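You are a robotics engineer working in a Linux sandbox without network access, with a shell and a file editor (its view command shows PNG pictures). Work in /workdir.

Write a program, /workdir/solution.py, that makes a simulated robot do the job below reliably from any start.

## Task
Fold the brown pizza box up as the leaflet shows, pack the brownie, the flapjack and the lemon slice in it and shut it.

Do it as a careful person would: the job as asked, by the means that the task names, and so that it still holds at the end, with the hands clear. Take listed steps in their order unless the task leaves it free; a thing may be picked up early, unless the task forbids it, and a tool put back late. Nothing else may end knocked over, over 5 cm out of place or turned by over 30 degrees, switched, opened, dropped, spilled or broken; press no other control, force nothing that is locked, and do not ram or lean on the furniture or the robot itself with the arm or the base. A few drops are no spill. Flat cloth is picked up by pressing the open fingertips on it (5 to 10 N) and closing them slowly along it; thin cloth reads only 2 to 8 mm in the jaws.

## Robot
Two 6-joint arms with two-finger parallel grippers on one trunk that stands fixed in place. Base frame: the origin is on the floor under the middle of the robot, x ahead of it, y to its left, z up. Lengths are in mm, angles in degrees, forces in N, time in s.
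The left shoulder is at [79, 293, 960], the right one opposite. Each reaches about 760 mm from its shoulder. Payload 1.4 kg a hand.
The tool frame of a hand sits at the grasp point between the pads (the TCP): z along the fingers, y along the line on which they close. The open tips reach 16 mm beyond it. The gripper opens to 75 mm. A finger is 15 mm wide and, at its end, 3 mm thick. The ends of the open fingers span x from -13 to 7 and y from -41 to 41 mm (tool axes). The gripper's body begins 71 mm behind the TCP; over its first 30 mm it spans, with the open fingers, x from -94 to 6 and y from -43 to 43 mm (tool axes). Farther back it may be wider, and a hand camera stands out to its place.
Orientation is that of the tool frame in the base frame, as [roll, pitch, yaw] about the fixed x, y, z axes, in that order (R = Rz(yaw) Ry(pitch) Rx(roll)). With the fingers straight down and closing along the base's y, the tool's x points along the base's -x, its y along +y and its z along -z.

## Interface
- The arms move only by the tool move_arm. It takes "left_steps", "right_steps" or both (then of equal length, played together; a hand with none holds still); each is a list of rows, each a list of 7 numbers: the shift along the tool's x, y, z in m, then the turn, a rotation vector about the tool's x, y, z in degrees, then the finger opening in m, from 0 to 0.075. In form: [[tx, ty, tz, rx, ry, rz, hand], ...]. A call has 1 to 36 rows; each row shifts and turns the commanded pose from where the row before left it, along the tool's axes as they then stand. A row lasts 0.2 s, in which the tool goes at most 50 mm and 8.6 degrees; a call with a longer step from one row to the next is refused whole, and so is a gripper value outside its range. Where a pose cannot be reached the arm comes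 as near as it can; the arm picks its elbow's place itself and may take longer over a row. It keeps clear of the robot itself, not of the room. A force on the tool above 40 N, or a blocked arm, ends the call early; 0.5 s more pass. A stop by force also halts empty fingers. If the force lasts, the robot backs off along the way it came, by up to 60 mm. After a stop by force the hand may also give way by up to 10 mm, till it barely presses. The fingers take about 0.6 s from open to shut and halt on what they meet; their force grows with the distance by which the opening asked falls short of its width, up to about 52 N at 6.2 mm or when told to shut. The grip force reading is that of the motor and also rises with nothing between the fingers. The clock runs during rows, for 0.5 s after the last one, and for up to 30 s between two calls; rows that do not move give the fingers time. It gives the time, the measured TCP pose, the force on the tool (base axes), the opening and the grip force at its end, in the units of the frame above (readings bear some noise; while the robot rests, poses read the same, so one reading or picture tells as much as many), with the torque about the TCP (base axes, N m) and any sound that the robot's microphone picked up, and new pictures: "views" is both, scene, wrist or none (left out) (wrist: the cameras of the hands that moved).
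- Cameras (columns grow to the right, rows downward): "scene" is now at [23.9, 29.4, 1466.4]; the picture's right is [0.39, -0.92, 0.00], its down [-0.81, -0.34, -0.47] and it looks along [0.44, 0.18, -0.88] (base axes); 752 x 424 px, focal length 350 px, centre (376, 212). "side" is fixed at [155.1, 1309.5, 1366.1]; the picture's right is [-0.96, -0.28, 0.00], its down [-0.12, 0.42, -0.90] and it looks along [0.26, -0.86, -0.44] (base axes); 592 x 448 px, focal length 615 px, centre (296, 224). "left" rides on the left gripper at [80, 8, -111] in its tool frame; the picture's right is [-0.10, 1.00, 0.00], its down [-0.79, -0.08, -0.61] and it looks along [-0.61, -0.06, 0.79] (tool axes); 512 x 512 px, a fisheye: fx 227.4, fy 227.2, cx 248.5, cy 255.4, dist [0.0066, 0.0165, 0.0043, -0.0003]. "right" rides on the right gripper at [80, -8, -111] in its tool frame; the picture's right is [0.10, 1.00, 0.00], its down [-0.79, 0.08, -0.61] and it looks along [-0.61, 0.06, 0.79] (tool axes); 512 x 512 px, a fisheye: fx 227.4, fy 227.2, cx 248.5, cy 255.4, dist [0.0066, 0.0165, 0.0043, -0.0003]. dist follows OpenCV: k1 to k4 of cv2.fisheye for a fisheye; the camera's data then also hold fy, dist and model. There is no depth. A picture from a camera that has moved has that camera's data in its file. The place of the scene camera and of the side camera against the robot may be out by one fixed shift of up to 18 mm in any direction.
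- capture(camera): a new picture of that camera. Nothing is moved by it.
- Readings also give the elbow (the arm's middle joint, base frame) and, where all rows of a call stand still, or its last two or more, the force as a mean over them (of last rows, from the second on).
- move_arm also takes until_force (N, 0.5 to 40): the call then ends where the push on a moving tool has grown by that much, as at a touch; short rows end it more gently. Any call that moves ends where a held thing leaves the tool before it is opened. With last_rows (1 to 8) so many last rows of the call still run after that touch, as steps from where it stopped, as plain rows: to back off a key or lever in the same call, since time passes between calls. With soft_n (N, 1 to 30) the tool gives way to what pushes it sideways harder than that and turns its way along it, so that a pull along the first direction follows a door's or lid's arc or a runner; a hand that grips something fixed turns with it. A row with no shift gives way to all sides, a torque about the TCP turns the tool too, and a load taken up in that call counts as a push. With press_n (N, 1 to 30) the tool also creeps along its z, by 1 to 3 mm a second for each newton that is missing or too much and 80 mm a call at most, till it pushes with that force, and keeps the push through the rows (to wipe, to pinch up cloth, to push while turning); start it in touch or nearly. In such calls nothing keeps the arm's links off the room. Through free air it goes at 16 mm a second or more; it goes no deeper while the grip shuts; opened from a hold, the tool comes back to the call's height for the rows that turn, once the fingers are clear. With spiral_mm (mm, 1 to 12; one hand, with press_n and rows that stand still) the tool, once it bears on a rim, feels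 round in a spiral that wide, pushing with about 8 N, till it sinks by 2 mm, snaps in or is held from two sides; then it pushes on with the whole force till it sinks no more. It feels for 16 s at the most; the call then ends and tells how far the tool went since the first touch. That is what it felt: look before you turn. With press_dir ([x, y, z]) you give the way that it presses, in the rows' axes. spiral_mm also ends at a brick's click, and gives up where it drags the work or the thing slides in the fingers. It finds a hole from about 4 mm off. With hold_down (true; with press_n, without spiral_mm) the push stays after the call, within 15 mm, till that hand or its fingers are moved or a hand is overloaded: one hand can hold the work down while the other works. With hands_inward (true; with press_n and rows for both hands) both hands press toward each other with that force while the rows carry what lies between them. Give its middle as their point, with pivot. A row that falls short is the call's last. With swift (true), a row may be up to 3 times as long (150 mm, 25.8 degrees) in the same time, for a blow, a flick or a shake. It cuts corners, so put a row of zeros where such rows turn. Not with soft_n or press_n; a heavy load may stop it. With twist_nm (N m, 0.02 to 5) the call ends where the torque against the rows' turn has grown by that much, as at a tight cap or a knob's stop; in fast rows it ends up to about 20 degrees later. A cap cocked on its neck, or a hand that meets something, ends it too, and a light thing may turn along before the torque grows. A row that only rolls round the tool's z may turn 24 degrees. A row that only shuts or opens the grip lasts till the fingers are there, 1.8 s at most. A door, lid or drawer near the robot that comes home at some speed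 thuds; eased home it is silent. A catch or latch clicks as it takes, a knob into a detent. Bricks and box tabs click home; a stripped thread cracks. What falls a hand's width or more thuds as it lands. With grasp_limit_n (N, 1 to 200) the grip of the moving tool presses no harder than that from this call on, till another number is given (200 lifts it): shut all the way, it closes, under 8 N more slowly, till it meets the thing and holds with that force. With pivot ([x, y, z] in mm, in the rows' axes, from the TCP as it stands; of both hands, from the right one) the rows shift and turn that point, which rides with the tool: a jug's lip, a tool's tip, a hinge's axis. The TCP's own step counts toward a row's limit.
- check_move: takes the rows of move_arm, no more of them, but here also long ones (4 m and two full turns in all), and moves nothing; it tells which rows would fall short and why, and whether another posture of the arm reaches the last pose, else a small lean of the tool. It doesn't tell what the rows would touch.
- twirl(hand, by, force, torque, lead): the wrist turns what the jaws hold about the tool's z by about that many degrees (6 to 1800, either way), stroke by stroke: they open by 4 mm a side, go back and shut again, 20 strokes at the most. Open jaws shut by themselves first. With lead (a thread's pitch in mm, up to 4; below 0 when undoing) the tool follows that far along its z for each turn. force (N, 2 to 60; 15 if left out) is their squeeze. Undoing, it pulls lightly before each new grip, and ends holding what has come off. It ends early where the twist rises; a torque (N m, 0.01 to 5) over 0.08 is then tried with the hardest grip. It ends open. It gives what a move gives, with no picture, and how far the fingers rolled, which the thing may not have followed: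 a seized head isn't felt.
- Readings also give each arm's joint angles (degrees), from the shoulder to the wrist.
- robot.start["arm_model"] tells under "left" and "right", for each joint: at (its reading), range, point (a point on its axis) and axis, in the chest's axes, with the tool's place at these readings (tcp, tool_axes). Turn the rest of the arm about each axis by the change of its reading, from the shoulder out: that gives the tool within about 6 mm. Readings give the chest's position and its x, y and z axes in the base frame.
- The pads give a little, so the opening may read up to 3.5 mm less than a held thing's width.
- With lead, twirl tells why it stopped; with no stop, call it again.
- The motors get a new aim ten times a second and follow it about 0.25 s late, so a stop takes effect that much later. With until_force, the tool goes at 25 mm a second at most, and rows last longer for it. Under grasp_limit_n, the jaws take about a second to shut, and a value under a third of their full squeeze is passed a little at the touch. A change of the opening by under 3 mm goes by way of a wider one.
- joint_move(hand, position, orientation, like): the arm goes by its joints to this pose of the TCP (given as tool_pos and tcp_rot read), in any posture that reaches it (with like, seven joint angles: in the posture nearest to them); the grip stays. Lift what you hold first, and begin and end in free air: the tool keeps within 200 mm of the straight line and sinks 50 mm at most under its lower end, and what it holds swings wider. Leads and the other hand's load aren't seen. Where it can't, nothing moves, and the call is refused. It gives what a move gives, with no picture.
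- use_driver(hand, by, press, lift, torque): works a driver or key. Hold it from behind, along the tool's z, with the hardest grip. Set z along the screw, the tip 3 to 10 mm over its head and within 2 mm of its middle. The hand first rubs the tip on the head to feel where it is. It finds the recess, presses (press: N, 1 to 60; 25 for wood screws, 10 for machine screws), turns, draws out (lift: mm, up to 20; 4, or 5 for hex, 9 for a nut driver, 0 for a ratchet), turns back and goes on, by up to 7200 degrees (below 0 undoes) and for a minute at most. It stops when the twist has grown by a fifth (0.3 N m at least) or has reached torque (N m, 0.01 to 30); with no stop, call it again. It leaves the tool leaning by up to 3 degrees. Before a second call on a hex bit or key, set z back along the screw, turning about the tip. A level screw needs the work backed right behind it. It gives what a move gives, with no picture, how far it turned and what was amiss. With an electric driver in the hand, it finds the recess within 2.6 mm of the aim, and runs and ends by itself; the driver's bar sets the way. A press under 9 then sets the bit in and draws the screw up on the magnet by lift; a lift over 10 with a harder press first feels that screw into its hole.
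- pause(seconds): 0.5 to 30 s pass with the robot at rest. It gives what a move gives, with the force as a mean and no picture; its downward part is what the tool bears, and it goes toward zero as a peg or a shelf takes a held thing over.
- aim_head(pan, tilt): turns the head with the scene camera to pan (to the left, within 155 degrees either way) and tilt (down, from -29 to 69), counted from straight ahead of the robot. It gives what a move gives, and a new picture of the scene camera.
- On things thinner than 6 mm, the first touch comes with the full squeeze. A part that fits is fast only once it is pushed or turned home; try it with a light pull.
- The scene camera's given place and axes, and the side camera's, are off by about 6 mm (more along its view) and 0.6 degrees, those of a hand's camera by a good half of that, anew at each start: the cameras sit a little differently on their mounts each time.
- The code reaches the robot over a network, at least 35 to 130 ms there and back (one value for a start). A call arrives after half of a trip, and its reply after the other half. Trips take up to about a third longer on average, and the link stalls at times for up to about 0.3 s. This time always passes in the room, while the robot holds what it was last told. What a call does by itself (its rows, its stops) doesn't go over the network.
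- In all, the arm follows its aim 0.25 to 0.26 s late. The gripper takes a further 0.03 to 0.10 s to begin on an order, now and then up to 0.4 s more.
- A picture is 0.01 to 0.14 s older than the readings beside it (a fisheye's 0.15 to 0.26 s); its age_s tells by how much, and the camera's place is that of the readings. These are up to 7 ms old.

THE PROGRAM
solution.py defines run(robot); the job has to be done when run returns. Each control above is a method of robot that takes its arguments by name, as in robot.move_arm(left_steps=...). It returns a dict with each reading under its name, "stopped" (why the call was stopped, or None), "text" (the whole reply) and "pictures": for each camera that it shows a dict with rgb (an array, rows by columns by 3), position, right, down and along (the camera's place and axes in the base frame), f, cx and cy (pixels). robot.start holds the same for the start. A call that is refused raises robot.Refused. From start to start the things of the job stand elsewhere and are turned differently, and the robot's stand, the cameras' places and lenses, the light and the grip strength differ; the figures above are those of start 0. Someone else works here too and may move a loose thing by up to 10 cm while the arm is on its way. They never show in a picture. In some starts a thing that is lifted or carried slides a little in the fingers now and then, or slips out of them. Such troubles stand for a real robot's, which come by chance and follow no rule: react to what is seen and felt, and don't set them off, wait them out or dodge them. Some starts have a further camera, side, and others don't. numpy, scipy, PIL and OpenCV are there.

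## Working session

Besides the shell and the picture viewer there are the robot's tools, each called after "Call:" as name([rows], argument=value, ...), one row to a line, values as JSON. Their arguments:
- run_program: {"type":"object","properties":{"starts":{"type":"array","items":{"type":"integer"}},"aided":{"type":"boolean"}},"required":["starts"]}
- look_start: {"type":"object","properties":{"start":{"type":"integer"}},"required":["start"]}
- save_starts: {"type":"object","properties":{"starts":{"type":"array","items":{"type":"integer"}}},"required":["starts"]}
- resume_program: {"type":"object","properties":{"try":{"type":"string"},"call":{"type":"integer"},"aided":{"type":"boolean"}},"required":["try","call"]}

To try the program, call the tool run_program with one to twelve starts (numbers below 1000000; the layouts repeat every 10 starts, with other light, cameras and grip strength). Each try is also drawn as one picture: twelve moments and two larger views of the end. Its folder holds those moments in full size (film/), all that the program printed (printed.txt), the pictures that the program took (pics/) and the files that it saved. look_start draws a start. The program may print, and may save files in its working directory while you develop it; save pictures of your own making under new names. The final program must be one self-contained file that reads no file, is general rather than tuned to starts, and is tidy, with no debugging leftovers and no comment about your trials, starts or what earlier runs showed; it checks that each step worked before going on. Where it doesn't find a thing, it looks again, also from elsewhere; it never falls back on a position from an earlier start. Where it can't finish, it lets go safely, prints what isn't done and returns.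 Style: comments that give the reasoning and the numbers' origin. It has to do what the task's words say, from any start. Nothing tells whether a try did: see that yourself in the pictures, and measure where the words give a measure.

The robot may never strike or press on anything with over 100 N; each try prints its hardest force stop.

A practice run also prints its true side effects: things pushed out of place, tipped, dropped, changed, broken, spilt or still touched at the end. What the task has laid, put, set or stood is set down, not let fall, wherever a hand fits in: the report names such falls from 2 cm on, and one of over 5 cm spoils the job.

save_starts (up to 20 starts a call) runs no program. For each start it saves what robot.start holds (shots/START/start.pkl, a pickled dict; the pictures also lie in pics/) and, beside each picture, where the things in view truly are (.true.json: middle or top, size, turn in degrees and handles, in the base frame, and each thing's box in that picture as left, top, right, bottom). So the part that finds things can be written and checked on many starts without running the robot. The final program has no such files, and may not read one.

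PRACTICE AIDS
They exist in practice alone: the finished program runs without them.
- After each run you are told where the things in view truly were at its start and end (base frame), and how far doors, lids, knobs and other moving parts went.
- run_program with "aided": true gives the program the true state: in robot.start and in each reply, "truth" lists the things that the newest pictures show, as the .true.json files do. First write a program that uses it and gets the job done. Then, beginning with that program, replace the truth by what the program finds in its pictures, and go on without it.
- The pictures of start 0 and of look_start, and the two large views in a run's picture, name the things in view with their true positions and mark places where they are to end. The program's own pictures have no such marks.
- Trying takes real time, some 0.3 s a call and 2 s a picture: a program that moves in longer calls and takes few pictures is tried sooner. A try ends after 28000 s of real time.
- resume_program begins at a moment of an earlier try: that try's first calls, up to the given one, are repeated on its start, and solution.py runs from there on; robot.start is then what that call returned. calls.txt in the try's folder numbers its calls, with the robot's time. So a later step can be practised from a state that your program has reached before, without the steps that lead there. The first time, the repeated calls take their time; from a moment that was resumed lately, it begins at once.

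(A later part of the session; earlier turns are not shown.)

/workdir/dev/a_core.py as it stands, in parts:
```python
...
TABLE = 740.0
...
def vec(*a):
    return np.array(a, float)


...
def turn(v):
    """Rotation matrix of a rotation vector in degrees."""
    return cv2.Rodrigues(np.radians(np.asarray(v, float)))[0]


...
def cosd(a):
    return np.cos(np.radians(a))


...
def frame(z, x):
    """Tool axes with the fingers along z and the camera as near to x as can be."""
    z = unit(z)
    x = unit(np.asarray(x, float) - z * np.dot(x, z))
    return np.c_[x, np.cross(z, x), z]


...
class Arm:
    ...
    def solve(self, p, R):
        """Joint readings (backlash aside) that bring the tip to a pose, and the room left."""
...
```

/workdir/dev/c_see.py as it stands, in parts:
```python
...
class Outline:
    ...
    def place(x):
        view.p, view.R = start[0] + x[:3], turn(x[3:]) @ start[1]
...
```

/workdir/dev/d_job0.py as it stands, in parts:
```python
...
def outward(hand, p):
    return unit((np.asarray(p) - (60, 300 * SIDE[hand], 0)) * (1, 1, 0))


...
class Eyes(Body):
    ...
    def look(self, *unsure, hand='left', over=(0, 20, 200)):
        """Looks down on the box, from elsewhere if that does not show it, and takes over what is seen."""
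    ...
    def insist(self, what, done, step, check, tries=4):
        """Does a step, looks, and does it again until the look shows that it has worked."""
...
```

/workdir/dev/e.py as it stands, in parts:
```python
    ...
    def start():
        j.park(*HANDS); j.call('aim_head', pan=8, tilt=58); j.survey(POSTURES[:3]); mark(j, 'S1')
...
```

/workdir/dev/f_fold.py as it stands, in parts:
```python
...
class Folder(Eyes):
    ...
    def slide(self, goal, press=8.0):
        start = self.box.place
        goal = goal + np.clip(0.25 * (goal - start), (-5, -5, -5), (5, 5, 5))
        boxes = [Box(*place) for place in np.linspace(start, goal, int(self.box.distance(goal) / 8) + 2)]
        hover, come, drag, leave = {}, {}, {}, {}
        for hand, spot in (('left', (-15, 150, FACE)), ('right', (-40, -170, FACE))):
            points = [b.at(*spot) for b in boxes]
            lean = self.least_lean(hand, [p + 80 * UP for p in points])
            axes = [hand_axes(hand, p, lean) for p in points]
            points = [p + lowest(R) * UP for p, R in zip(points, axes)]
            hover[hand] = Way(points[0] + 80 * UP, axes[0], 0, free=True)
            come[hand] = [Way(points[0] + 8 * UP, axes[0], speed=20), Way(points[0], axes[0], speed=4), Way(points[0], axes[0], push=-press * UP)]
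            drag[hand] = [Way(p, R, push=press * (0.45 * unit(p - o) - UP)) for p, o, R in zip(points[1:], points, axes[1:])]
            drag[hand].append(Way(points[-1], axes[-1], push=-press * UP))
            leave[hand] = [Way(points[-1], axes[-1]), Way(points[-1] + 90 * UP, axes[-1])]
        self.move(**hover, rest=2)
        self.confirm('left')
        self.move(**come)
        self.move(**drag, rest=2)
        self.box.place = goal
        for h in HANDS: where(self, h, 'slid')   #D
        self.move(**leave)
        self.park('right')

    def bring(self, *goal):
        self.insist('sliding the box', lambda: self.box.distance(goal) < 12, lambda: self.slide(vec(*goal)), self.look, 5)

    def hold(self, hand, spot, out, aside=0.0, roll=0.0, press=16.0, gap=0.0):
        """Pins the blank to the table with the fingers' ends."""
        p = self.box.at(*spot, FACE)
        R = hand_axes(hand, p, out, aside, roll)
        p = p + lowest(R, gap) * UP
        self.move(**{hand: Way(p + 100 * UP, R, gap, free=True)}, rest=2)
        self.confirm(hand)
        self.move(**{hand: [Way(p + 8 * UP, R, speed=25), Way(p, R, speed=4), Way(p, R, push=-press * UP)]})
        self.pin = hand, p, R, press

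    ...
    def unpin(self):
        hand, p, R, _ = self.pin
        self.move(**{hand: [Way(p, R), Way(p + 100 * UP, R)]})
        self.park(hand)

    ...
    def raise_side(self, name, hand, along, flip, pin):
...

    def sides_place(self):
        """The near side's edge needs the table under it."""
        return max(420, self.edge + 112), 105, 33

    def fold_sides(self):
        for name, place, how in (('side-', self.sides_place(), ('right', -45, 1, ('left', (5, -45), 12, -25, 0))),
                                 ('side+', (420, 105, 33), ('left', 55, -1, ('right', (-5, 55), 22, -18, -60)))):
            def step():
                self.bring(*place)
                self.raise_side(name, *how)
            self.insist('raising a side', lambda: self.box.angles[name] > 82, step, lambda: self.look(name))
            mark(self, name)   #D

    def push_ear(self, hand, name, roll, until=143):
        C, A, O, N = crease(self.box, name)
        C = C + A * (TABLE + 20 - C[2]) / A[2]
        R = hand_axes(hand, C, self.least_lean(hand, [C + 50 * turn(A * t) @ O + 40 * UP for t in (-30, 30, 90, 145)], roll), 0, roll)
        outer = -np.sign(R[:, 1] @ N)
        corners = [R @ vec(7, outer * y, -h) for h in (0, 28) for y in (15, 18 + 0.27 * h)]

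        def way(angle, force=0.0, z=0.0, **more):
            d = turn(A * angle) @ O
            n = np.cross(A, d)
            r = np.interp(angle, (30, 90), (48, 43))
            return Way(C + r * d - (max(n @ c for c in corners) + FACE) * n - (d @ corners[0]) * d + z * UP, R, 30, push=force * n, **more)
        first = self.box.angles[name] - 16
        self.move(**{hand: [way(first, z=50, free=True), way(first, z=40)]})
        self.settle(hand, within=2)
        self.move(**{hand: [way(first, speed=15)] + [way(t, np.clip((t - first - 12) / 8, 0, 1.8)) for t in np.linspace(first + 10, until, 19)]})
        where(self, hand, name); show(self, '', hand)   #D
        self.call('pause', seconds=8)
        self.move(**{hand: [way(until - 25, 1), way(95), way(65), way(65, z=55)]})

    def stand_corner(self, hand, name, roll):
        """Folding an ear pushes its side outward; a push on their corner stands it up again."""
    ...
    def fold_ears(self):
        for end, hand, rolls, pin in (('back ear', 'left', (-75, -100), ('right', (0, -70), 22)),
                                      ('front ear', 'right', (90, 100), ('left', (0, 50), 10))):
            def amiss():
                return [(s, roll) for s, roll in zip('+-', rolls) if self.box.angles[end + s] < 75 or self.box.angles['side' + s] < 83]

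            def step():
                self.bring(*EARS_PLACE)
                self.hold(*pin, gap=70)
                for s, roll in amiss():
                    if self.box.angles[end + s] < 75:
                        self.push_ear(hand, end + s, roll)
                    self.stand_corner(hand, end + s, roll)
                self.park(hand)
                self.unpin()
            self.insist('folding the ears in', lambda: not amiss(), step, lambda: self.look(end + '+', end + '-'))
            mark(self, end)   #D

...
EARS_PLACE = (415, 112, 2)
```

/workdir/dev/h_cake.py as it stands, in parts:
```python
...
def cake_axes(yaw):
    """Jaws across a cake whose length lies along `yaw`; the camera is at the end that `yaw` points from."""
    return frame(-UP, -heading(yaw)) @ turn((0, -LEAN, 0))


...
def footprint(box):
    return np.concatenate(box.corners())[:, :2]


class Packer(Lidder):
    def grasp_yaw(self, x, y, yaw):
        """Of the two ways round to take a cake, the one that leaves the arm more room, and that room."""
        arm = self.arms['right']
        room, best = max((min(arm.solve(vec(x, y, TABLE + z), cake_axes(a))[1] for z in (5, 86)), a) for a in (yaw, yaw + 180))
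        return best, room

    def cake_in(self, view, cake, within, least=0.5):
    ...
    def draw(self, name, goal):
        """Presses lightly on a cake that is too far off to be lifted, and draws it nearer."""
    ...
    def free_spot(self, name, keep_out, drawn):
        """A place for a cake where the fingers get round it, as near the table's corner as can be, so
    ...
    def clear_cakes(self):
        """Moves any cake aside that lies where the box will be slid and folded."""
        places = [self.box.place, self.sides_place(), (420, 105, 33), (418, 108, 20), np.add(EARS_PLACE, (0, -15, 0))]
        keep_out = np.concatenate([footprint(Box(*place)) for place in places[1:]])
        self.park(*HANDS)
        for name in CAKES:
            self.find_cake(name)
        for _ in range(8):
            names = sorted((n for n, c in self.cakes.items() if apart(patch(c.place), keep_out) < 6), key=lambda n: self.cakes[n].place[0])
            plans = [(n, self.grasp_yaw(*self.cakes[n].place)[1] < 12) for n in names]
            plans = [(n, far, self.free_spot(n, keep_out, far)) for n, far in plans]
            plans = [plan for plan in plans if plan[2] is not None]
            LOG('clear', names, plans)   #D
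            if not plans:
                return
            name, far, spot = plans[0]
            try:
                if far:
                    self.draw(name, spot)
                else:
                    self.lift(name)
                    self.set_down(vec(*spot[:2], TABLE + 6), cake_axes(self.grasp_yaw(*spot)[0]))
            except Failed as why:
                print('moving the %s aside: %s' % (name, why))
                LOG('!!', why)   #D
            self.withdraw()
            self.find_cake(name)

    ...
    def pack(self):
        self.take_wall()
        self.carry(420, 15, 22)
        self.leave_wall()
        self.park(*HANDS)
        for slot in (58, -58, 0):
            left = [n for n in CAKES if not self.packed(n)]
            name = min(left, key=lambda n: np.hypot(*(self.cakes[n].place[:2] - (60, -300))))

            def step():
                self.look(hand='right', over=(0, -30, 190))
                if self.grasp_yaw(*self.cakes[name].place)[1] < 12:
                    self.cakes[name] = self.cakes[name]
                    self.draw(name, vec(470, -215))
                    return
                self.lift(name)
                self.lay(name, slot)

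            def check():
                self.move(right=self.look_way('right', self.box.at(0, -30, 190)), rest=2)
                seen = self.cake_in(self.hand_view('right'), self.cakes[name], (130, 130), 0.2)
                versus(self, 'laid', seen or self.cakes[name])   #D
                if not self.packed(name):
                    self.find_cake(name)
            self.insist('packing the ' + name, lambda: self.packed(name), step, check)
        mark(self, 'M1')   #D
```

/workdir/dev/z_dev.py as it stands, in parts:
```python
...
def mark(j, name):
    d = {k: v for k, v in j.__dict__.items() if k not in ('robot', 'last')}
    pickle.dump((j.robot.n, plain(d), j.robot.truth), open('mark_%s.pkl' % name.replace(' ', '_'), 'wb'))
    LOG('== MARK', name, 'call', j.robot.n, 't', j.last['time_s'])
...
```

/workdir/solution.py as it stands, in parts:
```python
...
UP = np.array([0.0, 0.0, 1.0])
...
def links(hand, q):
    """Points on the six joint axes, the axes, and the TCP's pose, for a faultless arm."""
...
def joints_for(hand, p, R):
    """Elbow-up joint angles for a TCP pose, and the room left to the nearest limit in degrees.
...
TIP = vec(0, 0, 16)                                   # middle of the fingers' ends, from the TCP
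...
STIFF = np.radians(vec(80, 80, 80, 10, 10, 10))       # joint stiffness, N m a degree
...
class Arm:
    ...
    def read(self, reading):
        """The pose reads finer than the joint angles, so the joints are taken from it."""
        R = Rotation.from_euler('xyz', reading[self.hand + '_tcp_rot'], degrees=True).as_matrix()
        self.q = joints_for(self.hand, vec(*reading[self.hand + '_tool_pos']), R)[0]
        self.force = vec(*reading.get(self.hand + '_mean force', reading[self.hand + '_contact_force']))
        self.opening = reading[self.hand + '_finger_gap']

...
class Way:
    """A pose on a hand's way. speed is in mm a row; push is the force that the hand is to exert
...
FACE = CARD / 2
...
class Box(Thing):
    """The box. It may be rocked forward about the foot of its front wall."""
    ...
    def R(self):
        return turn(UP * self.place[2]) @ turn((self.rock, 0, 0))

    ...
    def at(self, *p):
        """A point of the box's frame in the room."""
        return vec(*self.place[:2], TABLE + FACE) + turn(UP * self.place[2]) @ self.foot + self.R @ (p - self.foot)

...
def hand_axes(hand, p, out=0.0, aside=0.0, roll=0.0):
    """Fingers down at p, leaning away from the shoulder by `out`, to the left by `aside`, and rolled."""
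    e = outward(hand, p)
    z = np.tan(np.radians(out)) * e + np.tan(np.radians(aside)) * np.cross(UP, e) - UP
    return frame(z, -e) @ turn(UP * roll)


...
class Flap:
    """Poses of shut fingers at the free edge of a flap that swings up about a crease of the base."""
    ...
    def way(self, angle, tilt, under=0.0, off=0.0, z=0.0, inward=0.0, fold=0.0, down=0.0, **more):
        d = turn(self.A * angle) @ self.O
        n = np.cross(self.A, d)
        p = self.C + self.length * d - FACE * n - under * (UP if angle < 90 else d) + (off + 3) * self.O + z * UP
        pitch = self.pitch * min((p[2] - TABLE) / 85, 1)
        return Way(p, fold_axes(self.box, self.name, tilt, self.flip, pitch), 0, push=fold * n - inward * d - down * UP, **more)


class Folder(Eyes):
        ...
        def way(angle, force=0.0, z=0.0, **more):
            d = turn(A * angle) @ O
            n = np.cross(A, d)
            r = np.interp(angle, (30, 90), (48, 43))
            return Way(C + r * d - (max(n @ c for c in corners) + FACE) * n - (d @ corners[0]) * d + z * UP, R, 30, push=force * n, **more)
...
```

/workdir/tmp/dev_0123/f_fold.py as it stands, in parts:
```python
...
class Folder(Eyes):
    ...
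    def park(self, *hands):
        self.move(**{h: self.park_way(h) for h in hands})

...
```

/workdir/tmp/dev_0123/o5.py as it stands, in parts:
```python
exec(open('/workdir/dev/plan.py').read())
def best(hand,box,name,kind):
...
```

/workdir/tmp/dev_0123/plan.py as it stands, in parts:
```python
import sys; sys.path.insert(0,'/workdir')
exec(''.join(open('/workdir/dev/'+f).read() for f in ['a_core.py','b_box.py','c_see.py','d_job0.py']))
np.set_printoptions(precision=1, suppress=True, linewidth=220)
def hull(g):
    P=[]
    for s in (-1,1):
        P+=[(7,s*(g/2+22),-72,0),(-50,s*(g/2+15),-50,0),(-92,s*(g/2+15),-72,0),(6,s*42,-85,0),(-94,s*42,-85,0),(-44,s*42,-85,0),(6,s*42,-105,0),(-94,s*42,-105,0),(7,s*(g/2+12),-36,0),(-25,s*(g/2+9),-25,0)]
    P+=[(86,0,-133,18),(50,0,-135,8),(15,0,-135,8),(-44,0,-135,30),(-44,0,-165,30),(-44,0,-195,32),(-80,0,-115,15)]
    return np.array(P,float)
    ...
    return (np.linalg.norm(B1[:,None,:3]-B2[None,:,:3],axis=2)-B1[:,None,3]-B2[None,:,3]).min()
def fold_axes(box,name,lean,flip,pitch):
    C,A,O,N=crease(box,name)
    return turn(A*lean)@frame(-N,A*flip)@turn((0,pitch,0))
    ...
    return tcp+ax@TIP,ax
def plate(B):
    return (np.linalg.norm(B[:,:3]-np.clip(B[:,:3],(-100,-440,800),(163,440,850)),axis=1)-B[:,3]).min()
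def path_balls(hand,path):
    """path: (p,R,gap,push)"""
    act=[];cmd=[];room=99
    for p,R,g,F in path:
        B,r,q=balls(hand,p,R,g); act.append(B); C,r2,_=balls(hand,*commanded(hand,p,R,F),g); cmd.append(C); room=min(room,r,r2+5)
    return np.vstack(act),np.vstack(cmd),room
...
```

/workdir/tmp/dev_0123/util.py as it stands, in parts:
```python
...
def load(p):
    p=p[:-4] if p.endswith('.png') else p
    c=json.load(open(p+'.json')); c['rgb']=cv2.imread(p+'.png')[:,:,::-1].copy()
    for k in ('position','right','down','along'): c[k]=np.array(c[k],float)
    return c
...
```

```bash
cd /workdir/dev; sed -n '1095,1106p;1139,1156p' ../solution.py | cut -c1-120; cat > o15.py <<'E'
import sys; sys.path.insert(0,'/workdir'); from solution import *
import solution as S
G=dict(S.__dict__); src=open('/workdir/dev/plan.py').read(); exec(src[src.index('def hull'):src.index('def fold_axes')]+src[src.index('def plate'):src.index('def path_balls')],G)
def room(h,p,R): return joints_for(h,p-R@TIP,R)[1]
def told(h,w):
    q=joints_for(h,w.p-w.R@TIP,w.R)[0]; P,A,t,ax=links(h,q); q=q+(np.cross(A,(w.p-P)/1000)@w.push[:3])/STIFF; _,_,p,R=links(h,q); return G['balls'](h,p+R@TIP,R,0)[0]
def ev(x,name,hand,flip,verbose=False):
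    X,Y,yaw,along,px,out,aside,roll=x; other='left' if hand=='right' else 'right'
    b=Box(X,Y,yaw); f=Flap(b,name,53.2,along,flip); way=f.way
    ws=[way(0,5,off=12,z=70),way(0,7,off=9),way(0,-5,off=10,z=10),way(0,7,down=2.5,inward=9.5),way(42,7,inward=9.5,fold=3.7),way(100,-5,8,fold=4.6),way(124,-5,8,fold=4.6),way(148,-5,8,fold=6.5),way(80,-2,off=8,z=50)]
    p=b.at(px,along,FACE); R=hand_axes(other,p,out,aside,roll); pins=[Way(p,R,push=-16*UP),Way(p+75*UP,R)]
    r1=min(room(hand,w.p,w.R) for w in ws); r2=min(room(other,w.p,w.R) for w in pins)
    B=[told(hand,w) for w in ws]; Pn=[told(other,w) for w in pins]
    ap=min([G['apart'](k,Pn[0]) for k in B]); pl=min(G['plate'](k[:27]) for k in B+Pn)
    if verbose: print(np.round(x),'room %.0f pin %.0f apart %.0f plate %.0f'%(r1,r2,ap,pl))
    return min(r1-6,r2-6,(ap-25)/2,(pl-28)/2)
from scipy.optimize import differential_evolution as de
ev([420,105,33,55,-5,22,-18,-60],'side+','left',-1,1); ev([420,105,33,-45,5,12,-25,0],'side-','right',1,1); ev([444,105,33,-45,5,12,-25,0],'side-','right',1,1)
for bounds in ([(405,430),(90,130),(25,38),(20,75),(-10,0),(0,30),(-28,5),(-100,60)],):
    r=de(lambda x:-ev(x,'side+','left',-1),bounds,maxiter=40,popsize=10,seed=1,polish=False); ev(r.x,'side+','left',-1,1)
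    x=r.x
    r=de(lambda z:-ev(np.r_[x[:3],z],'side-','right',1),[(-75,0),(0,10),(0,30),(-28,20),(-60,60)],maxiter=20,popsize=10,seed=1,polish=False); ev(np.r_[x[:3],r.x],'side-','right',1,1)
E
time python3 o15.py
```

```text
        self.hold(*pin)
        if first < 40:
            self.scoop(hand, flap, flap, 42, 4, first > 9)
        else:
            self.move(**{hand: [way(first, -5, 8, off=18, z=40), way(first, -5, 8, off=18, speed=15)]})
        self.move(**{hand: [way(t, -5, 8, inward=max(0, (75 - t) / 10), fold=4.6) for t in np.arange(max(first, 60), 125
        where(self, hand, 'over'); show(self, 'over', hand)   #D
        self.move(**{hand: [way(t, -5, 8, fold=4.6 + (t - 122) / 25) for t in range(130, 149, 6)]}, **self.brace(1.5 * f
        self.push_home(hand, turn(flap.A * 238) @ flap.O, 4)
        where(self, hand, 'home'); show(self, 'home', hand)   #D
        self.call('pause', seconds=10)
        self.move(**{hand: [way(t, -5, 8, fold=(t - 80) / 20) for t in (135, 115, 95)] + [way(80, -5, 5, off=8), way(80,
        self.move(**{hand: [way(first, z=50, free=True), way(first, z=40)]})
        self.settle(hand, within=2)
        self.move(**{hand: [way(first, speed=15)] + [way(t, np.clip((t - first - 12) / 8, 0, 1.8)) for t in np.linspace(
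        where(self, hand, name); show(self, '', hand)   #D
        self.call('pause', seconds=8)
        self.move(**{hand: [way(until - 25, 1), way(95), way(65), way(65, z=55)]})

    def stand_corner(self, hand, name, roll):
        """Folding an ear pushes its side outward; a push on their corner stands it up again."""
        C, A, O, N = crease(self.box, name)
        inward = unit(N * (1, 1, 0))
        p = C + A * (TABLE + 20 - C[2]) / A[2] + 20 * UP - 6 * O - 7 * inward
        R = hand_axes(hand, p, self.least_lean(hand, [p - 18 * inward + 40 * UP], roll), 0, roll)
        self.move(**{hand: [Way(p - 18 * inward + 35 * UP, R, 0, free=True), Way(p - 18 * inward, R, speed=20), Way(p, R
                            Way(p + 5 * inward, R, push=3.5 * inward)]}, rest=4)
        where(self, hand, 'nudge'); show(self, '', hand)   #D
        self.move(**{hand: [Way(p - 15 * inward, R), Way(p - 15 * inward + 40 * UP, R)]})

[420 105  33  55  -5  22 -18 -60] room 6 pin 15 apart 57 plate 76
[420 105  33 -45   5  12 -25   0] room 19 pin 36 apart 32 plate 80
[444 105  33 -45   5  12 -25   0] room 22 pin 24 apart 34 plate 103
[417. 130.  38.  71.  -2.  30.  -3. -97.] room 23 pin 25 apart 60 plate 63
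[417. 130.  38. -74.  10.  29. -28. -23.] room 28 pin 57 apart 67 plate 100
real	1m3.897s
user	1m2.858s
sys	0m0.169s
```

```bash
cd /workdir/dev; cat > o16.py <<'E'
exec(open('o15.py').read().split('def ev(')[0])
from scipy.optimize import differential_evolution as de
import pickle
for n in ('keep','versus','gauge','mark','where','fingers','show','LOG'): setattr(S,n,lambda *a,**k:None)
class Rb: start=pickle.load(open('/workdir/shots/4/start.pkl','rb'))
class D(Packer):
    def move(s,rest=1,left=None,right=None,**k):
        for h,w in (('left',left),('right',right)):
            if w: s.rec+=[(h,x) for x in (w if isinstance(w,list) else [w])]
    def settle(s,*a,**k): pass
    def call(s,*a,**k): pass
j=D(Rb())
def ears(end,hand,rolls,place):
    j.box=Box(*place); j.box.angles.update({'side+':87,'side-':87,end+'+':-8,end+'-':-8}); j.rec=[]; out=[]
    for s,r in zip('+-',rolls):
        j.rec=[]; j.push_ear(hand,end+s,r); j.stand_corner(hand,end+s,r); ws=[w for h,w in j.rec]; ws=ws[:3]+ws[3:21:3]+ws[21:]
        out.append((min(room(hand,w.p,w.R) for w in ws),[told(hand,w) for w in ws]))
    return out
def pin(x,other,E,verbose=False):
    px,py,spin,lean=x; p=j.box.at(px,py,FACE); e=turn(UP*spin)@outward(other,p); R=frame(-UP,-e)@turn((0,-lean,0))
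    w=Way(p,R,push=-16*UP); r=min(room(other,p,R),room(other,p+80*UP,R)); P=told(other,w)
    ap=[min(G['apart'](k,P) for k in B) for _,B in E]
    if verbose: print(np.round(x),'rooms',[round(a) for a,_ in E],'pin %.0f'%r,'apart',np.round(ap))
    return min(r-6,(min(ap)-25)/2)
for end,hand,other,rolls,x0 in (('back ear','left','right',(-75,-100),(0,-70,0,22)),('front ear','right','left',(90,100),(0,50,0,10))):
    E=ears(end,hand,rolls,(415,112,2)); pin(x0,other,E,1)
    r=de(lambda x:-pin(x,other,E),[(-30,30),(-130,130),(-25,25),(0,30)],maxiter=10,popsize=8,seed=1,polish=False); pin(r.x,other,E,1)
    for x in ((0,-85,0,30),(0,-120,0,25)) if hand=='left' else ((0,70,0,15),(0,80,0,25)): pin(x,other,E,1)
E
time python3 o16.py
```

```text
[  0 -70   0  22] rooms [18, 25] pin 46 apart [11. 32.]
[  23. -130.   24.   29.] rooms [18, 25] pin 64 apart [100. 107.]
[  0 -85   0  30] rooms [18, 25] pin 68 apart [50. 42.]
[   0 -120    0   25] rooms [18, 25] pin 62 apart [67. 68.]
[ 0 50  0 10] rooms [14, 22] pin 47 apart [15. 17.]
[ 30. 129.   8.  15.] rooms [14, 22] pin 53 apart [104. 105.]
[ 0 70  0 15] rooms [14, 22] pin 55 apart [37. 37.]
[ 0 80  0 25] rooms [14, 22] pin 47 apart [46. 50.]
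real	0m4.313s
user	0m3.811s
sys	0m0.169s
```

```bash
cd /workdir/dev; python3 - <<'E'
s=open('f_fold.py').read()
a=s.index('    def sides_place'); b=s.index('    def push_ear')
s=s[:a]+'''    def sides_place(self):
        """Turned so that each hand gets at one side; the near side's edge needs the table under it."""
        return max(417, self.edge + 95), 130, 38

    def fold_sides(self):
        for name, how in (('side-', ('right', -72, 1, ('left', (8, -72), 27, -27, -23))),
                          ('side+', ('left', 70, -1, ('right', (-2, 70), 28, -3, -95)))):
            def step():
                self.bring(*self.sides_place())
                self.raise_side(name, *how)
            self.insist('raising a side', lambda: self.box.angles[name] > 82, step, lambda: self.look(name))
            mark(self, name)   #D

'''+s[b:]
s=s.replace("('right', (0, -70), 22)","('right', (0, -82), 27)").replace("('left', (0, 50), 10))):","('left', (0, 75), 20))):").replace("self.hold(*pin, gap=70)","self.hold(*pin, press=19, gap=70)")
s=s.replace("self.move(**{hand: Way(p + 100 * UP, R, gap, free=True)}, rest=2)","self.move(**{hand: Way(p + 85 * UP, R, gap, free=True)}, rest=2)").replace("[Way(p, R), Way(p + 100 * UP, R)]})\n        self.park(hand)","[Way(p, R), Way(p + 85 * UP, R)]})\n        self.park(hand)")
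open('f_fold.py','w').write(s)
s=open('h_cake.py').read()
s=s.replace('''        """Of the two ways round to take a cake, the one that leaves the arm more room, and that room."""
        arm = self.arms['right']
        room, best = max((min(arm.solve(vec(x, y, TABLE + z), cake_axes(a))[1] for z in (5, 86)), a) for a in (yaw, yaw + 180))
        return best, room
''','''        """Of the two ways round to take a cake, the one that leaves more room, and that room: to the joints'
        limits, or from the hand's camera (110 mm behind the tip) to the robot's own stand."""
        def room(a):
            return min(x - 110 * cosd(a) - 205, *(self.arms['right'].solve(vec(x, y, TABLE + z), cake_axes(a))[1] for z in (5, 86)))
        best = max(yaw, yaw + 180, key=room)
        return best, room(best)

    def out_of_reach(self, name):
        return self.grasp_yaw(*self.cakes[name].place)[1] < 12
''')
s=s.replace('''        places = [self.box.place, self.sides_place(), (420, 105, 33), (418, 108, 20), np.add(EARS_PLACE, (0, -15, 0))]
        keep_out = np.concatenate([footprint(Box(*place)) for place in places[1:]])
''','''        places = np.linspace(self.sides_place(), np.add(EARS_PLACE, (0, -15, 0)), 4)
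        keep_out = np.concatenate([footprint(Box(*place)) for place in places])
''')
s=s.replace("plans = [(n, self.grasp_yaw(*self.cakes[n].place)[1] < 12) for n in names]\n            plans = [(n, far, self.free_spot(n, keep_out, far)) for n, far in plans]","plans = [(n, self.out_of_reach(n), self.free_spot(n, keep_out, self.out_of_reach(n))) for n in names]")
s=s.replace('''            name = min(left, key=lambda n: np.hypot(*(self.cakes[n].place[:2] - (60, -300))))
''','''            name = min(left, key=lambda n: (self.out_of_reach(n), np.hypot(*(self.cakes[n].place[:2] - (430, -200)))))
''')
s=s.replace('''                self.look(hand='right', over=(0, -30, 190))
                if self.grasp_yaw(*self.cakes[name].place)[1] < 12:
                    self.cakes[name] = self.cakes[name]
                    self.draw(name, vec(470, -215))
                    return
''','''                if self.out_of_reach(name):
                    self.draw(name, self.free_spot(name, footprint(self.box), True))
                    return
                self.look(hand='right', over=(0, -30, 190))
''')
open('h_cake.py','w').write(s)
E
../mkall; ./dry 2>&1 | tail -40
```

```text
0  f>330,-260 b>386,40 f>413,-26 l~520,-190 l>399,6
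1  b>386,40 f~517,-190 f>413,-26 l~527,-220 l>399,6
2  f>386,40 b>413,-26 l~530,-290 l>399,6
3  f>386,40 l>413,-26 b~342,-270 b>399,6
4  f>386,40 b>413,-26 l~518,-180 l>399,6
5  f>357,-230 l~517,-180 b>386,40 f>413,-26 l>399,6
6  b>386,40 f>413,-26 l~530,-240 l>399,6
7  b>273,-230 l>343,-230 l>386,40 b>413,-26 f~513,-160 f>399,6
8  f~480,-170 f>320,-180 b>386,40 f>413,-26 l~510,-150 l>399,6
9  b>325,-230 b>386,40 f~515,-170 f>413,-26 l~515,-170 l>399,6
right run:1769 start:1760 6 L8 [392. 120. 891.] [ 55.  52.  47.  62. 110.  47.]
plate bring:1011 slide:1004 29 L9 row 18
plate bring:1011 slide:1003 29 L9 row 8
apart fold_ears:1172 push_ear:1141 32 L9 row 20
apart fold_ears:1172 push_ear:1144 39 L9 row 0
left fold_wing:1362 bend:1334 9 L0 [ 239.   89. 1017.] [55.  2. 90. 79. 97. -4.]
left fold_wing:1362 bend:1347 9 L9 [ 249.   98. 1020.] [47.  2. 89. 79. 90.  2.]
left fold_lid_edges:1381 look_at_lid:1289 12 L9 [ 270.  121. 1022.] [40. -1. 92. 76. 90.  2.]
right start:1760 park:809 8 L6 [ 236. -486.  990.] [-41.   3.  95.  80.  91. -34.]
right run:1769 second:1762 12 L4 [372. 159. 901.] [ 64.  50.  53.  54. 102. -57.]
right withdraw:1267 withdraw:928 9 L8 [ 457. -177.  951.] [11. 31. 67. 79. 90. 84.]
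left start:1760 park:809 5 L9 [290. 117. 996.] [33. 12. 84. 83. 89. 36.]
plate bring:1011 slide:1007 36 L9 row 0
```

```bash
cd /workdir/dev; sed -i "s/('left', (-15, 150, FACE))/('left', (8, 128, FACE))/" f_fold.py; ../mkall; ./dry 9 1 2>&1 | grep -E "plate|apart|rror"
```

```text
apart fold_ears:1172 push_ear:1141 32 L1 row 20
apart fold_ears:1172 push_ear:1144 39 L1 row 0
```

Call:
run_program(starts=[5], aided=true)

```text
start 5: the program ran to its end; ended at 1012 s after 486 calls; force stops 0; side effects: none; picture: runs/069_start5/film.png
truly, at the start (base frame, mm): brown pizza box middle [479.0, 292.0, 741.0], turned 21.0 degrees; brownie middle [408.0, -150.0, 750.0], turned -4.0 degrees; brown pizza box inside top [479.0, 294.0, 743.0], turned 21.0 degrees; flapjack middle [396.0, -24.0, 750.0], turned -55.0 degrees; lemon slice middle [528.0, -44.0, 750.0], turned 160.0 degrees; brown pizza box left side middle [369.0, 250.0, 741.0], turned to 0.0 degrees (shut 90.0, open 0.0); brown pizza box left back ear middle [325.0, 364.0, 741.0], turned to 0.0 degrees (shut 90.0, open 0.0); brown pizza box left front ear middle [413.0, 135.0, 741.0], turned to -0.0 degrees (shut 90.0, open 0.0); brown pizza box back wall middle [435.0, 407.0, 741.0], turned to -0.0 degrees (shut 90.0, open 0.0); brown pizza box left lid wing middle [291.0, 482.0, 741.0], turned to 0.0 degrees (shut 90.0, open 0.0); brown pizza box front wall middle [523.0, 177.0, 741.0], turned to -0.0 degrees (shut 90.0, open 0.0); brown pizza box wall top middle [534.0, 149.0, 741.0], turned to -0.0 degrees (shut 90.0, open 0.0); brown pizza box inner wall middle [544.0, 121.0, 741.0], turned to -0.0 degrees (shut 90.0, open 0.0); brown pizza box lid middle [393.0, 517.0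, 741.0], turned to 0.0 degrees (shut 90.0, open 0.0); brown pizza box right side middle [590.0, 334.0, 741.0], turned to 0.0 degrees (shut 90.0, open 0.0); brown pizza box right back ear middle [546.0, 449.0, 741.0], turned to 0.0 degrees (shut 90.0, open 0.0)
truly, at the end (base frame, mm): brown pizza box middle [420.0, 84.0, 741.0], turned 5.0 degrees; brownie middle [403.0, 136.0, 753.0], turned 1.0 degrees; brown pizza box inside top [420.0, 86.0, 743.0], turned 5.0 degrees; flapjack middle [399.0, 26.0, 753.0], turned -174.0 degrees; lemon slice middle [390.0, 80.0, 753.0], turned -176.0 degrees; brown pizza box left back ear middle [351.0, 172.0, 768.0], turned to 89.5 degrees (shut 90.0, open 0.0); brown pizza box back wall middle [413.0, 181.0, 768.0], turned to 88.5 degrees (shut 90.0, open 0.0); brown pizza box right back ear middle [475.0, 182.0, 768.0], turned to 89.5 degrees (shut 90.0, open 0.0); brown pizza box lid middle [420.0, 91.0, 791.0], turned to 93.6 degrees (shut 90.0, open 0.0); brown pizza box left lid wing middle [333.0, 81.0, 770.0], turned to 89.4 degrees (shut 90.0, open 0.0); brown pizza box left side middle [329.0, 77.0, 768.0], turned to 89.6 degrees (shut 90.0, open 0.0); brown pizza box right lid wing middle [507.0, 95.0, 770.0], turned to 89.0 degrees (shut 90.0, open 0.0); brown pizza box right side middle [512.0, 91.0, 768.0], turned to 89.6 degrees (shut 90.0, open 0.0); brown pizza box wall top middle [428.0, -9.0, 795.0], turned to 80.0 degrees (shut 90.0, open 0.0); brown pizza box left front ear middle [366.0, -14.0, 768.0], turned to 89.6 degrees (shut 90.0, open 0.0); brown pizza box lid flap middle [427.0, -1.0, 766.0], turned to 86.4 degrees (shut 90.0, open 0.0)
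truly, parts that move: brown pizza box left side turns from 90 (shut) to 0 (open) degrees: 0 at the start, 0 to 144 on the way, 89.6 at the end; brown pizza box left back ear turns from 90 (shut) to 0 (open) degrees: 0 at the start, -21.5 to 156.8 on the way, 89.5 at the end; brown pizza box left front ear turns from 90 (shut) to 0 (open) degrees: -0 at the start, -21.5 to 150.3 on the way, 89.6 at the end; brown pizza box back wall turns from 90 (shut) to 0 (open) degrees: -0 at the start, -2.2 to 90.5 on the way, 88.5 at the end; brown pizza box left lid wing turns from 90 (shut) to 0 (open) degrees: 0 at the start, -0.1 to 151.9 on the way, 89.4 at the end; brown pizza box front wall turns from 90 (shut) to 0 (open) degrees: -0 at the start, -0.1 to 90.6 on the way, 89.6 at the end; brown pizza box wall top turns from 90 (shut) to 0 (open) degrees: -0 at the start, -0.2 to 97.5 on the way, 80 at the end; brown pizza box inner wall turns from 90 (shut) to 0 (open) degrees: -0 at the start, -0 to 109.1 on the way, 99.1 at the end
packing the flapjack: the fingers did not get the flapjack across its width; trying again
```

```bash
cd /workdir/dev; ../lg 200 all | tail -n +30 | grep -v " tip \["
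```

```text
clear [] []
== MARK K2 call 58 t 96.8
 confirm [-0.7 0.4 -0.1] [227.5 245.] [238.3 246.]
 62 slid l at [7. 125.8 1.4] miss [-1. -2.2 -0.] F [2.4 -1.7 6.8] gap 0
 62 slid r at [-44.2 -163.4 5.] miss [-4.2 6.6 -0.6] F [3.7 0.5 6.1] gap 0
 fit 167 212
 fit 167 212
V 66 look [420.3 148.5 40.4] err [0.5 3.2 0.4] 
 confirm [-0.6 0.2 0.3] [162. 200.] [165. 198.]
 71 slid l at [4.3 124.5 0.9] miss [-3.7 -3.5 -0.6] F [-1.5 2.7 8.7] gap 0
 71 slid r at [-44. -162.8 4.1] miss [-4. 7.2 0.3] F [3.3 1. 5.8] gap 0
 fit 185 230
V 75 look [417.6 128.4 37.1] err [-1.7 5. 0.1] 
resid [2. 1. 1.1 1.1 1.1 2.]
gauge [-6.4 2.9 0.2] edges 284 -257 scene True fingers [0.5 -2.6 -2.3] [-2.2 1.5 -2.3]
== MARK A call 105 t 197.8
== MARK K3 call 105 t 197.8
 confirm [4.9 1.4 -0.] [129. 129.] [127.3 130.]
 114 engaged r at [-143. -75.1 -0.4] miss [4.8 -3.1 1.] F [-12.4 -0.6 4.7] gap 0
 115 lifted r at [-52. -75.5 52.6] miss [83.2 -3.5 14.1] F [-6.3 0. 0.9] gap 0
 bears -0.8
 117 under r at [-141.9 -73.6 1.2] miss [5.9 -1.6 2.7] F [-8.2 -1.1 1.7] gap 0
 118 second r at [-73.6 -73. 51.7] miss [53.5 -1. 19.2] F [-5.9 -0.3 1.1] gap 0
 bears -1
 123 engaged r at [-142.5 -74.8 -0.4] miss [5.3 -2.8 1.1] F [-15.7 -0.5 3.9] gap 0
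 124 lifted r at [-56.4 -77. 43.6] miss [78.7 -5. 5.1] F [-2.2 0. -0.9] gap 0
 bears 3.2
 126 under r at [-141.2 -73.4 1.] miss [6.6 -1.4 2.5] F [-8.7 -0.7 2.5] gap 0
 127 second r at [-133.8 -73.4 24.7] miss [-6.8 -1.4 -7.8] F [-13.4 0.1 -0.3] gap 0
 bears 55.3
 128 over r at [-59. -72.8 40.2] miss [11.5 -0.8 1.9] F [-9.8 0.8 2.4] gap 0
 132 home r at [-50.8 -72.9 30.5] miss [6.3 -0.9 5.4] F [-6.5 0.8 9.5] gap 0
 fit 220 261
V 139 look [424.3 125.6 37.] err [3.7 2.7 0.8] side- 86/86 fe- -10/-9 be- -6/-9
== MARK side- call 140 t 285
 confirm [-0.2 -4.5 -0.4] [183.1 208.] [185.2 209.]
 150 engaged l at [138.7 68.6 -0.7] miss [-9.1 -1.4 0.7] F [10.7 -3.4 1.6] gap 0
 151 lifted l at [130.8 67.8 26.6] miss [-4.3 -2.2 -11.9] F [14. -4.2 -1.6] gap 0
 bears 69.4
 153 under l at [139.9 67.2 1.2] miss [-7.9 -2.8 2.6] F [11. -3.3 1.] gap 0
 154 second l at [129.3 66.8 26.3] miss [2.3 -3.2 -6.2] F [13.8 -4.5 -1.9] gap 0
 bears 47.8
 155 over l at [62. 70.1 35.1] miss [-8.5 0.1 -3.2] F [6.4 -3.7 1.2] gap 0
 158 home l at [54.8 70. 27.9] miss [-2.2 0. 2.8] F [5.5 0.5 5.8] gap 0
 fit 222 251
V 165 look [424.1 125.8 37.1] err [2.4 1.8 0.8] side+ 84/84 side- 86/86 fe- -10/-9 be- -6/-9
== MARK side+ call 166 t 354.8
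== MARK K4 call 166 t 354.8
 confirm [-3.1 -0.7 -0.2] [191.6 208.] [200.3 219.]
 170 slid l at [6.4 121.8 1.1] miss [-1.6 -6.2 -0.3] F [-2.2 0.7 8.7] gap 0
 170 slid r at [-45.5 -175.5 1.1] miss [-5.5 -5.5 -2.3] F [2.4 0.1 3.9] gap 0
 fit 123 281
 fit 259 277
V 174 look [425.1 106.2 11.3] err [3.4 2.2 0.1] side+ 83/83 side- 76/76 fe- -10/-9 be- -9/-9
 confirm [-1.5 0.3 0.] [259.7 284.] [274.3 296.]
 179 slid l at [4.8 122.6 0.8] miss [-3.2 -5.4 -0.6] F [-4. -0.4 9.3] gap 0.4
 179 slid r at [-35.4 -163.3 2.] miss [4.6 6.7 0.6] F [5.1 2.8 5.9] gap 0
 fit 263 281
 fit 263 281
V 183 look [420.1 113.3 3.7] err [2.4 3.4 0.5] side+ 83/83 side- 76/76 fe- -10/-9 be- -9/-9
 confirm [0.7 -5.7 -0.2] [252.9 287.] [249.1 291.]
 192 be+ l at [62. 67.1 27.9] miss [10.4 -10.7 4.1] F [-5. 2.3 1.3] gap 29.8
 195 nudge l at [96.7 82.6 32.6] miss [0.8 -4.5 -5.9] F [11.1 -0.2 -1.6] gap 0.2
 201 be- l at [-63.3 59.3 25.6] miss [-10. -4.3 -3.7] F [4.2 1.1 -2.5] gap 29.9
 204 nudge l at [-97.3 88.3 38.1] miss [0.9 1.2 -0.5] F [-7.6 0.4 1.5] gap 0
 fit 251 291
V 210 look [421.8 113.7 4.1] err [3.1 2.8 0.9] side+ 85/84 be+ 91/90 side- 86/86 fe- -10/-9 be- 87/93
== MARK be call 211 t 468.6
 confirm [-2.3 -0.8 0.1] [305.4 356.] [330.7 354.]
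 219 fe+ r at [64.4 -70.9 26.2] miss [8.5 3.8 4.1] F [-7.4 -5.2 1.5] gap 30.3
 222 nudge r at [98.6 -84.9 43.] miss [3.3 2.2 4.5] F [7.9 1.4 -0.3] gap 0.1
 226 fe- r at [-55. -54. 21.1] miss [-6.6 3.8 -0.7] F [2.7 1.2 1.] gap 30
 229 nudge r at [-102.9 -89.6 36.] miss [-7.9 -2.5 -2.6] F [-9.9 -3.4 1.3] gap 0
 fit 259 269
V 235 look [422.7 113.5 4.3] err [3. 2.5 1.1] side+ 85/84 fe+ 91/91 be+ 92/90 side- 86/86 fe- 91/89 be- 87/93
== MARK fe call 236 t 541.9
== MARK K5 call 236 t 541.9
 confirm [-0.1 -0.6 -0.1] [240.8 260.] [248.8 260.]
 244 engaged r at [-11.8 -210. -0.1] miss [0.2 0.6 1.4] F [-5.9 -13.3 4.7] gap 0
 245 lifted r at [-11.3 -180.8 49.3] miss [0.7 12.6 2.1] F [-5.7 -10.3 6.] gap 0
 bears 51.2
 247 under r at [-15.1 -207.1 0.5] miss [-3.1 3.5 1.9] F [-6. -6.5 3.5] gap 0
 248 second r at [-9.9 -155.8 64.4] miss [2.1 10.2 -4.4] F [1.5 -1.9 -3.7] gap 0
 bears 15.9
 249 up r at [-9.8 -97.1 92.1] miss [2.2 4. 1.1] F [-5.3 -6.4 0.1] gap 0
== MARK G call 249 t 570.8
 250 30 grip 0.1 gap 27.1 tips [-13. -90.2 83.6] [-13.5 -64.4 91.9] F [5.5 2.9 0.4]
 251 60 grip 1 gap 52.4 tips [-19.4 -101.9 50.6] [-19.6 -55. 74.] F [0.1 0.4 5.2]
 252 90 grip 1 gap 60.4 tips [-18. -106.5 26.] [-18. -52. 52.] F [-4.3 -1.6 4.4]
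 255 120 grip 2.5 gap 41.8 tips [-18.6 -99.6 25.] [-18.9 -59. 34.7] F [-5. -4.5 5.5]
 # 256 [stopped in row 5 (right hand) the held thing left the tool; the commanded pose is now the measured one]
 258 150 grip 3.1 gap 27.6 tips [-15.9 -94.1 22.3] [-16.3 -66.6 24.6] F [-2.8 -3.1 4.7]
 259 low grip 13.9 gap 21.2 tips [-17. -93.8 16.2] [-17. -72.7 17.1] F [-4. -4.7 13.7]
 260 squeezed grip 47.9 gap 15.4 tips [-15.1 -92.3 19.4] [-15.1 -76.9 20.3] F [3.2 2.2 3.5]
== MARK H call 260 t 591.4
 261 8 grip 55.8 gap 10.1 tips [-15.4 -91.6 18.6] [-15.6 -81.5 19.3] F [4.5 2.7 6.2]
 262 14 grip 52.4 gap 9.8 tips [-16.3 -92.3 17.1] [-16.4 -82.5 17.8] F [4.3 2.7 11.8]
 263 20 grip 51.4 gap 9.7 tips [-17. -93. 15.8] [-17.2 -83.3 16.5] F [2.6 1.5 16.4]
 fit 270 275
 fit 295 305
V 269 look [424.1 124. 5.6] err [2.5 4.1 0.3] front 95/90 top 81/70 inner 99/109 side+ 90/90 fe+ 91/90 be+ 92/89 side- 90/90 fe- 91/90 be- 87/92
== MARK I call 270 t 612.1
== MARK K6 call 270 t 612.1
 confirm [-1.4 -7.7 -0.5] [402.1 482.] [299.9 450.]
 282 wall grip 58 gap 8.4 tips [-7.1 -96.8 22.6] [-7.1 -88.4 22.6] F [-1.9 -0.7 2.1]
 286 lid up l at [-0.1 18.8 237.1] miss [-0.1 1.3 -1.1] F [-2.9 3.4 -1.5] gap 0.1
 fit 423 448
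 fit 423 448
V 291 lid [414.8 97.1 7.6] err [-0.9 0.2 0.4] front 96/90 top 81/74 inner 99/107 back 34/ lid 15/ flap 0/1 side+ 92/89 fe+ 88/90 be+ 84/90 side- 88/89 fe- 92/90 be- 86/92
== MARK J call 291 t 654.2
== MARK K7 call 291 t 654.2
 fit 312 396
V 295 lid [442.8 31.6 46.2] err [-0.2 1.6 1.] front 96/90 top 81/74 inner 99/107 back 36/38 lid 12/ flap 0/1 side+ 91/89 fe+ 87/90 be+ 84/90 side- 90/89 fe- 91/90 be- 85/92
 301 pinched grip 57.9 gap 1.9 tips [117.1 235.4 137.1] [117.1 236.8 135.9] F [-0.4 0.4 1.3]
 303 over grip 57.9 gap 1.9 tips [57.2 227.8 150.8] [58. 226.6 151.9] F [0.6 -3.3 0.4]
 fit 292 356
V 310 lid [445.3 31. 46.3] err [3.3 0. 0.1] front 95/90 top 81/73 inner 99/107 back 38/ lid 9/ flap 0/-1 side+ 90/89 fe+ 87/90 be+ 85/90 wing+ 89/89 side- 90/89 fe- 90/90 be- 85/92
== MARK wing+ call 310 t 695.5
 fit 334 405
 fit 324 398
V 314 lid [436.1 30.1 44.8] err [-5.9 4.1 0.5] front 85/90 top 81/73 inner 99/107 back 39/ lid 7/ flap 0/-1 side+ 89/89 fe+ 70/90 be+ 81/90 wing+ 86/89 side- 97/89 fe- 90/90 be- 89/92
 317 pinched grip 57.3 gap 2.3 tips [-117.8 240.1 132.4] [-117.8 238.5 134.] F [-0.2 0.5 1.5]
 319 over grip 57.8 gap 2.3 tips [-58.9 231.3 149.7] [-57.8 232.7 148.2] F [1.2 -2.4 0.9]
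 fit 325 372
 fit 325 372
V 326 lid [436.5 29. 45.6] err [-1.5 1. 0.4] front 95/90 top 81/73 inner 99/107 back 39/ lid 7/ flap 0/-1 side+ 90/88 fe+ 79/90 be+ 83/90 wing+ 87/89 side- 94/89 fe- 90/90 be- 87/92 wing- 87/
== MARK wing- call 326 t 734.9
 fit 457 504
 fit 457 504
V 330 lid [430.1 92.2 -12.4] err [-1.7 -1.7 0.4] front 94/90 top 81/73 inner 99/107 back 34/36 lid 11/ side+ 93/88 fe+ 81/90 be+ 86/90 wing+ 94/ side- 87/89 fe- 89/90 be- 87/92 wing- 87/90
 335 pinched grip 57.9 gap 2.4 tips [-20.8 277.9 169.8] [-20.8 279.9 168.5] F [3.9 4.5 0.5]
 336 over grip 58.4 gap 2.4 tips [-20.4 279.4 125.1] [-20.4 280.1 127.5] F [0.1 -0.4 3.1]
 fit 461 502
 fit 461 502
V 343 lid [431.9 97.3 -13.] err [-1.8 1.4 0.8] front 94/90 top 81/73 inner 99/107 back 32/34 lid 11/ flap 72/ side+ 92/88 fe+ 88/90 be+ 86/90 wing+ 93/ side- 87/89 fe- 90/90 be- 89/92 wing- 86/90
== MARK flap call 343 t 771
== MARK K8 call 343 t 771
 fit 486 541
V 349 look [423. 12.4 22.] err [3. -2.5 0.8] front 92/90 top 81/75 inner 99/104 back 39/34 flap 69/68 side+ 89/88 fe+ 88/90 be+ 89/90 wing+ 94/ side- 87/89 fe- 89/90 be- 90/92 wing- 95/
 cake brownie 0.73
V 352 hover brownie [405.6 -149.2 -4.1] err [2.9 -2. -0.4]
 359 cake grip 15.1 gap 39.9 tips [-95.4 -161. 2.6] [-77.8 -125.2 2.1] F [3.3 -0.3 -0.9]
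 363 laid grip 15.7 gap 39.9 tips [-28.7 13. 2.7] [-28.4 52.9 2.5] F [3.1 0.4 6.1]
 cake brownie 0.08
V 369 laid brownie [380.9 58. 22.] err [-6. 2.2 1.8]
 fit 509 624
 fit 509 624
V 371 look [419.3 18.5 20.6] err [2.3 -1.4 0.4] front 91/90 top 81/77 inner 99/102 back 39/34 flap 67/68 side+ 88/89 fe+ 88/90 be+ 88/90 wing+ 94/ side- 87/89 fe- 89/90 be- 90/92 wing- 95/
 cake flapjack 0.75
V 374 hover flapjack [351.5 -233.1 -1.1] err [2.4 -1.7 -0.3]
 381 cake grip 7.9 gap 49.7 tips [-162.3 -235. 0.7] [-144.4 -188.7 1.6] F [-0.2 -0.9 5.8]
!! packing the flapjack the fingers did not get the flapjack across its width
 cake flapjack 0.80
V 386 laid flapjack [358.6 -141.4 -1.] err [1.9 -0.1 -0.2]
 cake flapjack 0.75
V 388 found flapjack [355.3 -141. -1.5] err [-1.4 0.4 -0.8]
 fit 488 543
V 390 look [419.3 16.7 20.8] err [2.3 -3.2 0.5] front 92/90 top 81/77 inner 99/102 back 39/34 flap 68/68 side+ 89/89 fe+ 88/90 be+ 88/90 wing+ 94/ side- 87/89 fe- 88/90 be- 91/92 wing- 95/
 cake flapjack 0.80
V 393 hover flapjack [358.5 -142.2 -1.] err [1.8 -0.9 -0.2]
 402 cake grip 15.2 gap 39.8 tips [-109.3 -144. 7.3] [-95. -106.8 7.9] F [1.5 -0.2 -1.2]
 406 laid grip 15.4 gap 39.8 tips [-23.1 -57.8 24.9] [-23.5 -18. 24.5] F [-1.2 -1.6 12.8]
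 cake flapjack 0.29
V 412 laid flapjack [416.2 -60.2 22.7] err [6.9 -22.1 -0.6]
 fit 476 585
 fit 512 621
V 414 look [425.1 27.4 23.6] err [3.1 -2.6 0.4] front 93/90 top 81/79 inner 99/100 back 37/33 flap 67/68 side+ 88/89 fe+ 89/90 be+ 87/89 wing+ 95/ side- 87/89 fe- 90/90 be- 89/92 wing- 95/
 cake lemon slice 0.86
V 417 hover lemon slice [523.8 -188.2 -34.4] err [4. -4.5 0.3]
 426 cake grip 13.5 gap 40.2 tips [-2.4 -251. 8.1] [32. -230.1 9.2] F [0.7 0.1 -0.8]
 432 laid grip 8.4 gap 39.9 tips [-27.6 -18.9 11.4] [-27.4 21. 11.8] F [0.5 -0.2 7.6]
 cake lemon slice 0.15
V 437 laid lemon slice [405. 18.5 23.6] err [10.9 2.7 0.4]
== MARK M1 call 437 t 928.7
== MARK K9 call 437 t 928.7
 confirm [-1.6 2.7 -0.2] [356.9 456.] [355.7 462.]
 448 wall grip 57.9 gap 8.7 tips [-11.7 -97.8 27.9] [-11.6 -89.1 27.9] F [0.7 0.4 0.1]
 # 449 [heard click, click]
 fit 535 595
 fit 535 595
V 452 lid [413.1 90.4 6.3] err [-0.6 0.5 1.] front 95/90 top 81/80 inner 99/100 back 38/ flap 69/68 side+ 92/89 fe+ 86/90 be+ 85/89 wing+ 99/ side- 89/89 fe- 89/90 be- 94/92 wing- 86/90
 454 up l at [-4.1 72.2 200.1] miss [-4.1 -4.5 -1.3] F [-0.8 0.2 1.5] gap 0.2
 456 half l at [-8.6 18.9 106.9] miss [-8.6 -1.9 -3.3] F [0.3 2.2 3.1] gap 0.2
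== MARK N call 456 t 956.1
 464 astride grip 0.7 gap 55.7 tips [-4.9 -94. 112.] [-5.4 -39.2 121.8] F [-4.6 -2.8 0.]
 465 fence l at [-0.8 102.1 26.1] miss [-0.8 -2.9 1.1] F [-4.9 3.9 1.9] gap 0.2
== MARK O call 465 t 968.9
 63 77 push [0. 0. -1.2] miss [-7.9 -6. -9.] L [-0. -1.4 0.6]
 63 86 push [0.3 0.2 -0.2] miss [-5.2 -5.5 -5.5] L [0.1 -1.3 0.6]
 63 94 push [0.7 0.7 0.] miss [1. -3.4 -0.5] L [0.1 -1.6 0.7]
 63 102 push [0.7 1.3 -0.2] miss [1.6 -2.7 -0.4] L [0.1 -1.7 0.7]
 63 110 push [0.6 1.6 -0.3] miss [1.3 -1.9 0.1] L [0.1 -1.8 0.8]
 63 118 push [0.6 2. -0.5] miss [1.3 -0.9 1.5] L [0.5 -2.1 1.3]
 63 118 push [0.7 2.5 -0.9] miss [1.2 -0.8 1.3] L [0.5 -2.1 1.3]
 67 118 push [0.8 2.8 -1.2] miss [0.2 -2.4 -5.8] L [0.6 -2.3 1.3]
 71 116 push [0.1 2.3 -0.] miss [-0.2 0.5 -2.] L [0.6 -2.1 1.2]
 75 113 push [-0.3 1.6 0.7] miss [-0.7 1.8 0.5] L [0.7 -1.6 1.2]
 78 110 push [-0.3 1.1 0.8] miss [-0.5 1.8 0.3] L [0.8 -1.3 1.3]
 80 108 push [-0.5 0.6 1.1] miss [-0.4 2.8 3.2] L [1.1 0.2 0.9]
 477 in grip 1.5 gap 41.3 tips [-0.2 -78.4 53.7] [-0.5 -52. 85.5] F [0. 0.2 2.7]
== MARK P call 477 t 984
 478 free grip 0 gap 55.7 tips [-4. -110. 57.3] [-4. -56.1 71.1] F [-4.3 -3.8 1.8]
 479 home grip 0 gap 55.6 tips [-11.4 -114.5 35.3] [-11.4 -60.5 48.6] F [0.3 -3.6 16.4]
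 fit 418 419
V 486 lid [413.7 89.3 4.9] err [-0. 2.4 -0.3] front 99/ top 81/80 inner 99/ back 90/88 lid 90/94 flap 90/86 side+ 94/90 fe+ 92/ be+ 86/90 wing+ 99/89 side- 88/90 fe- 97/90 be- 94/90 wing- 86/89
== MARK K10 call 486 t 1010.9
```

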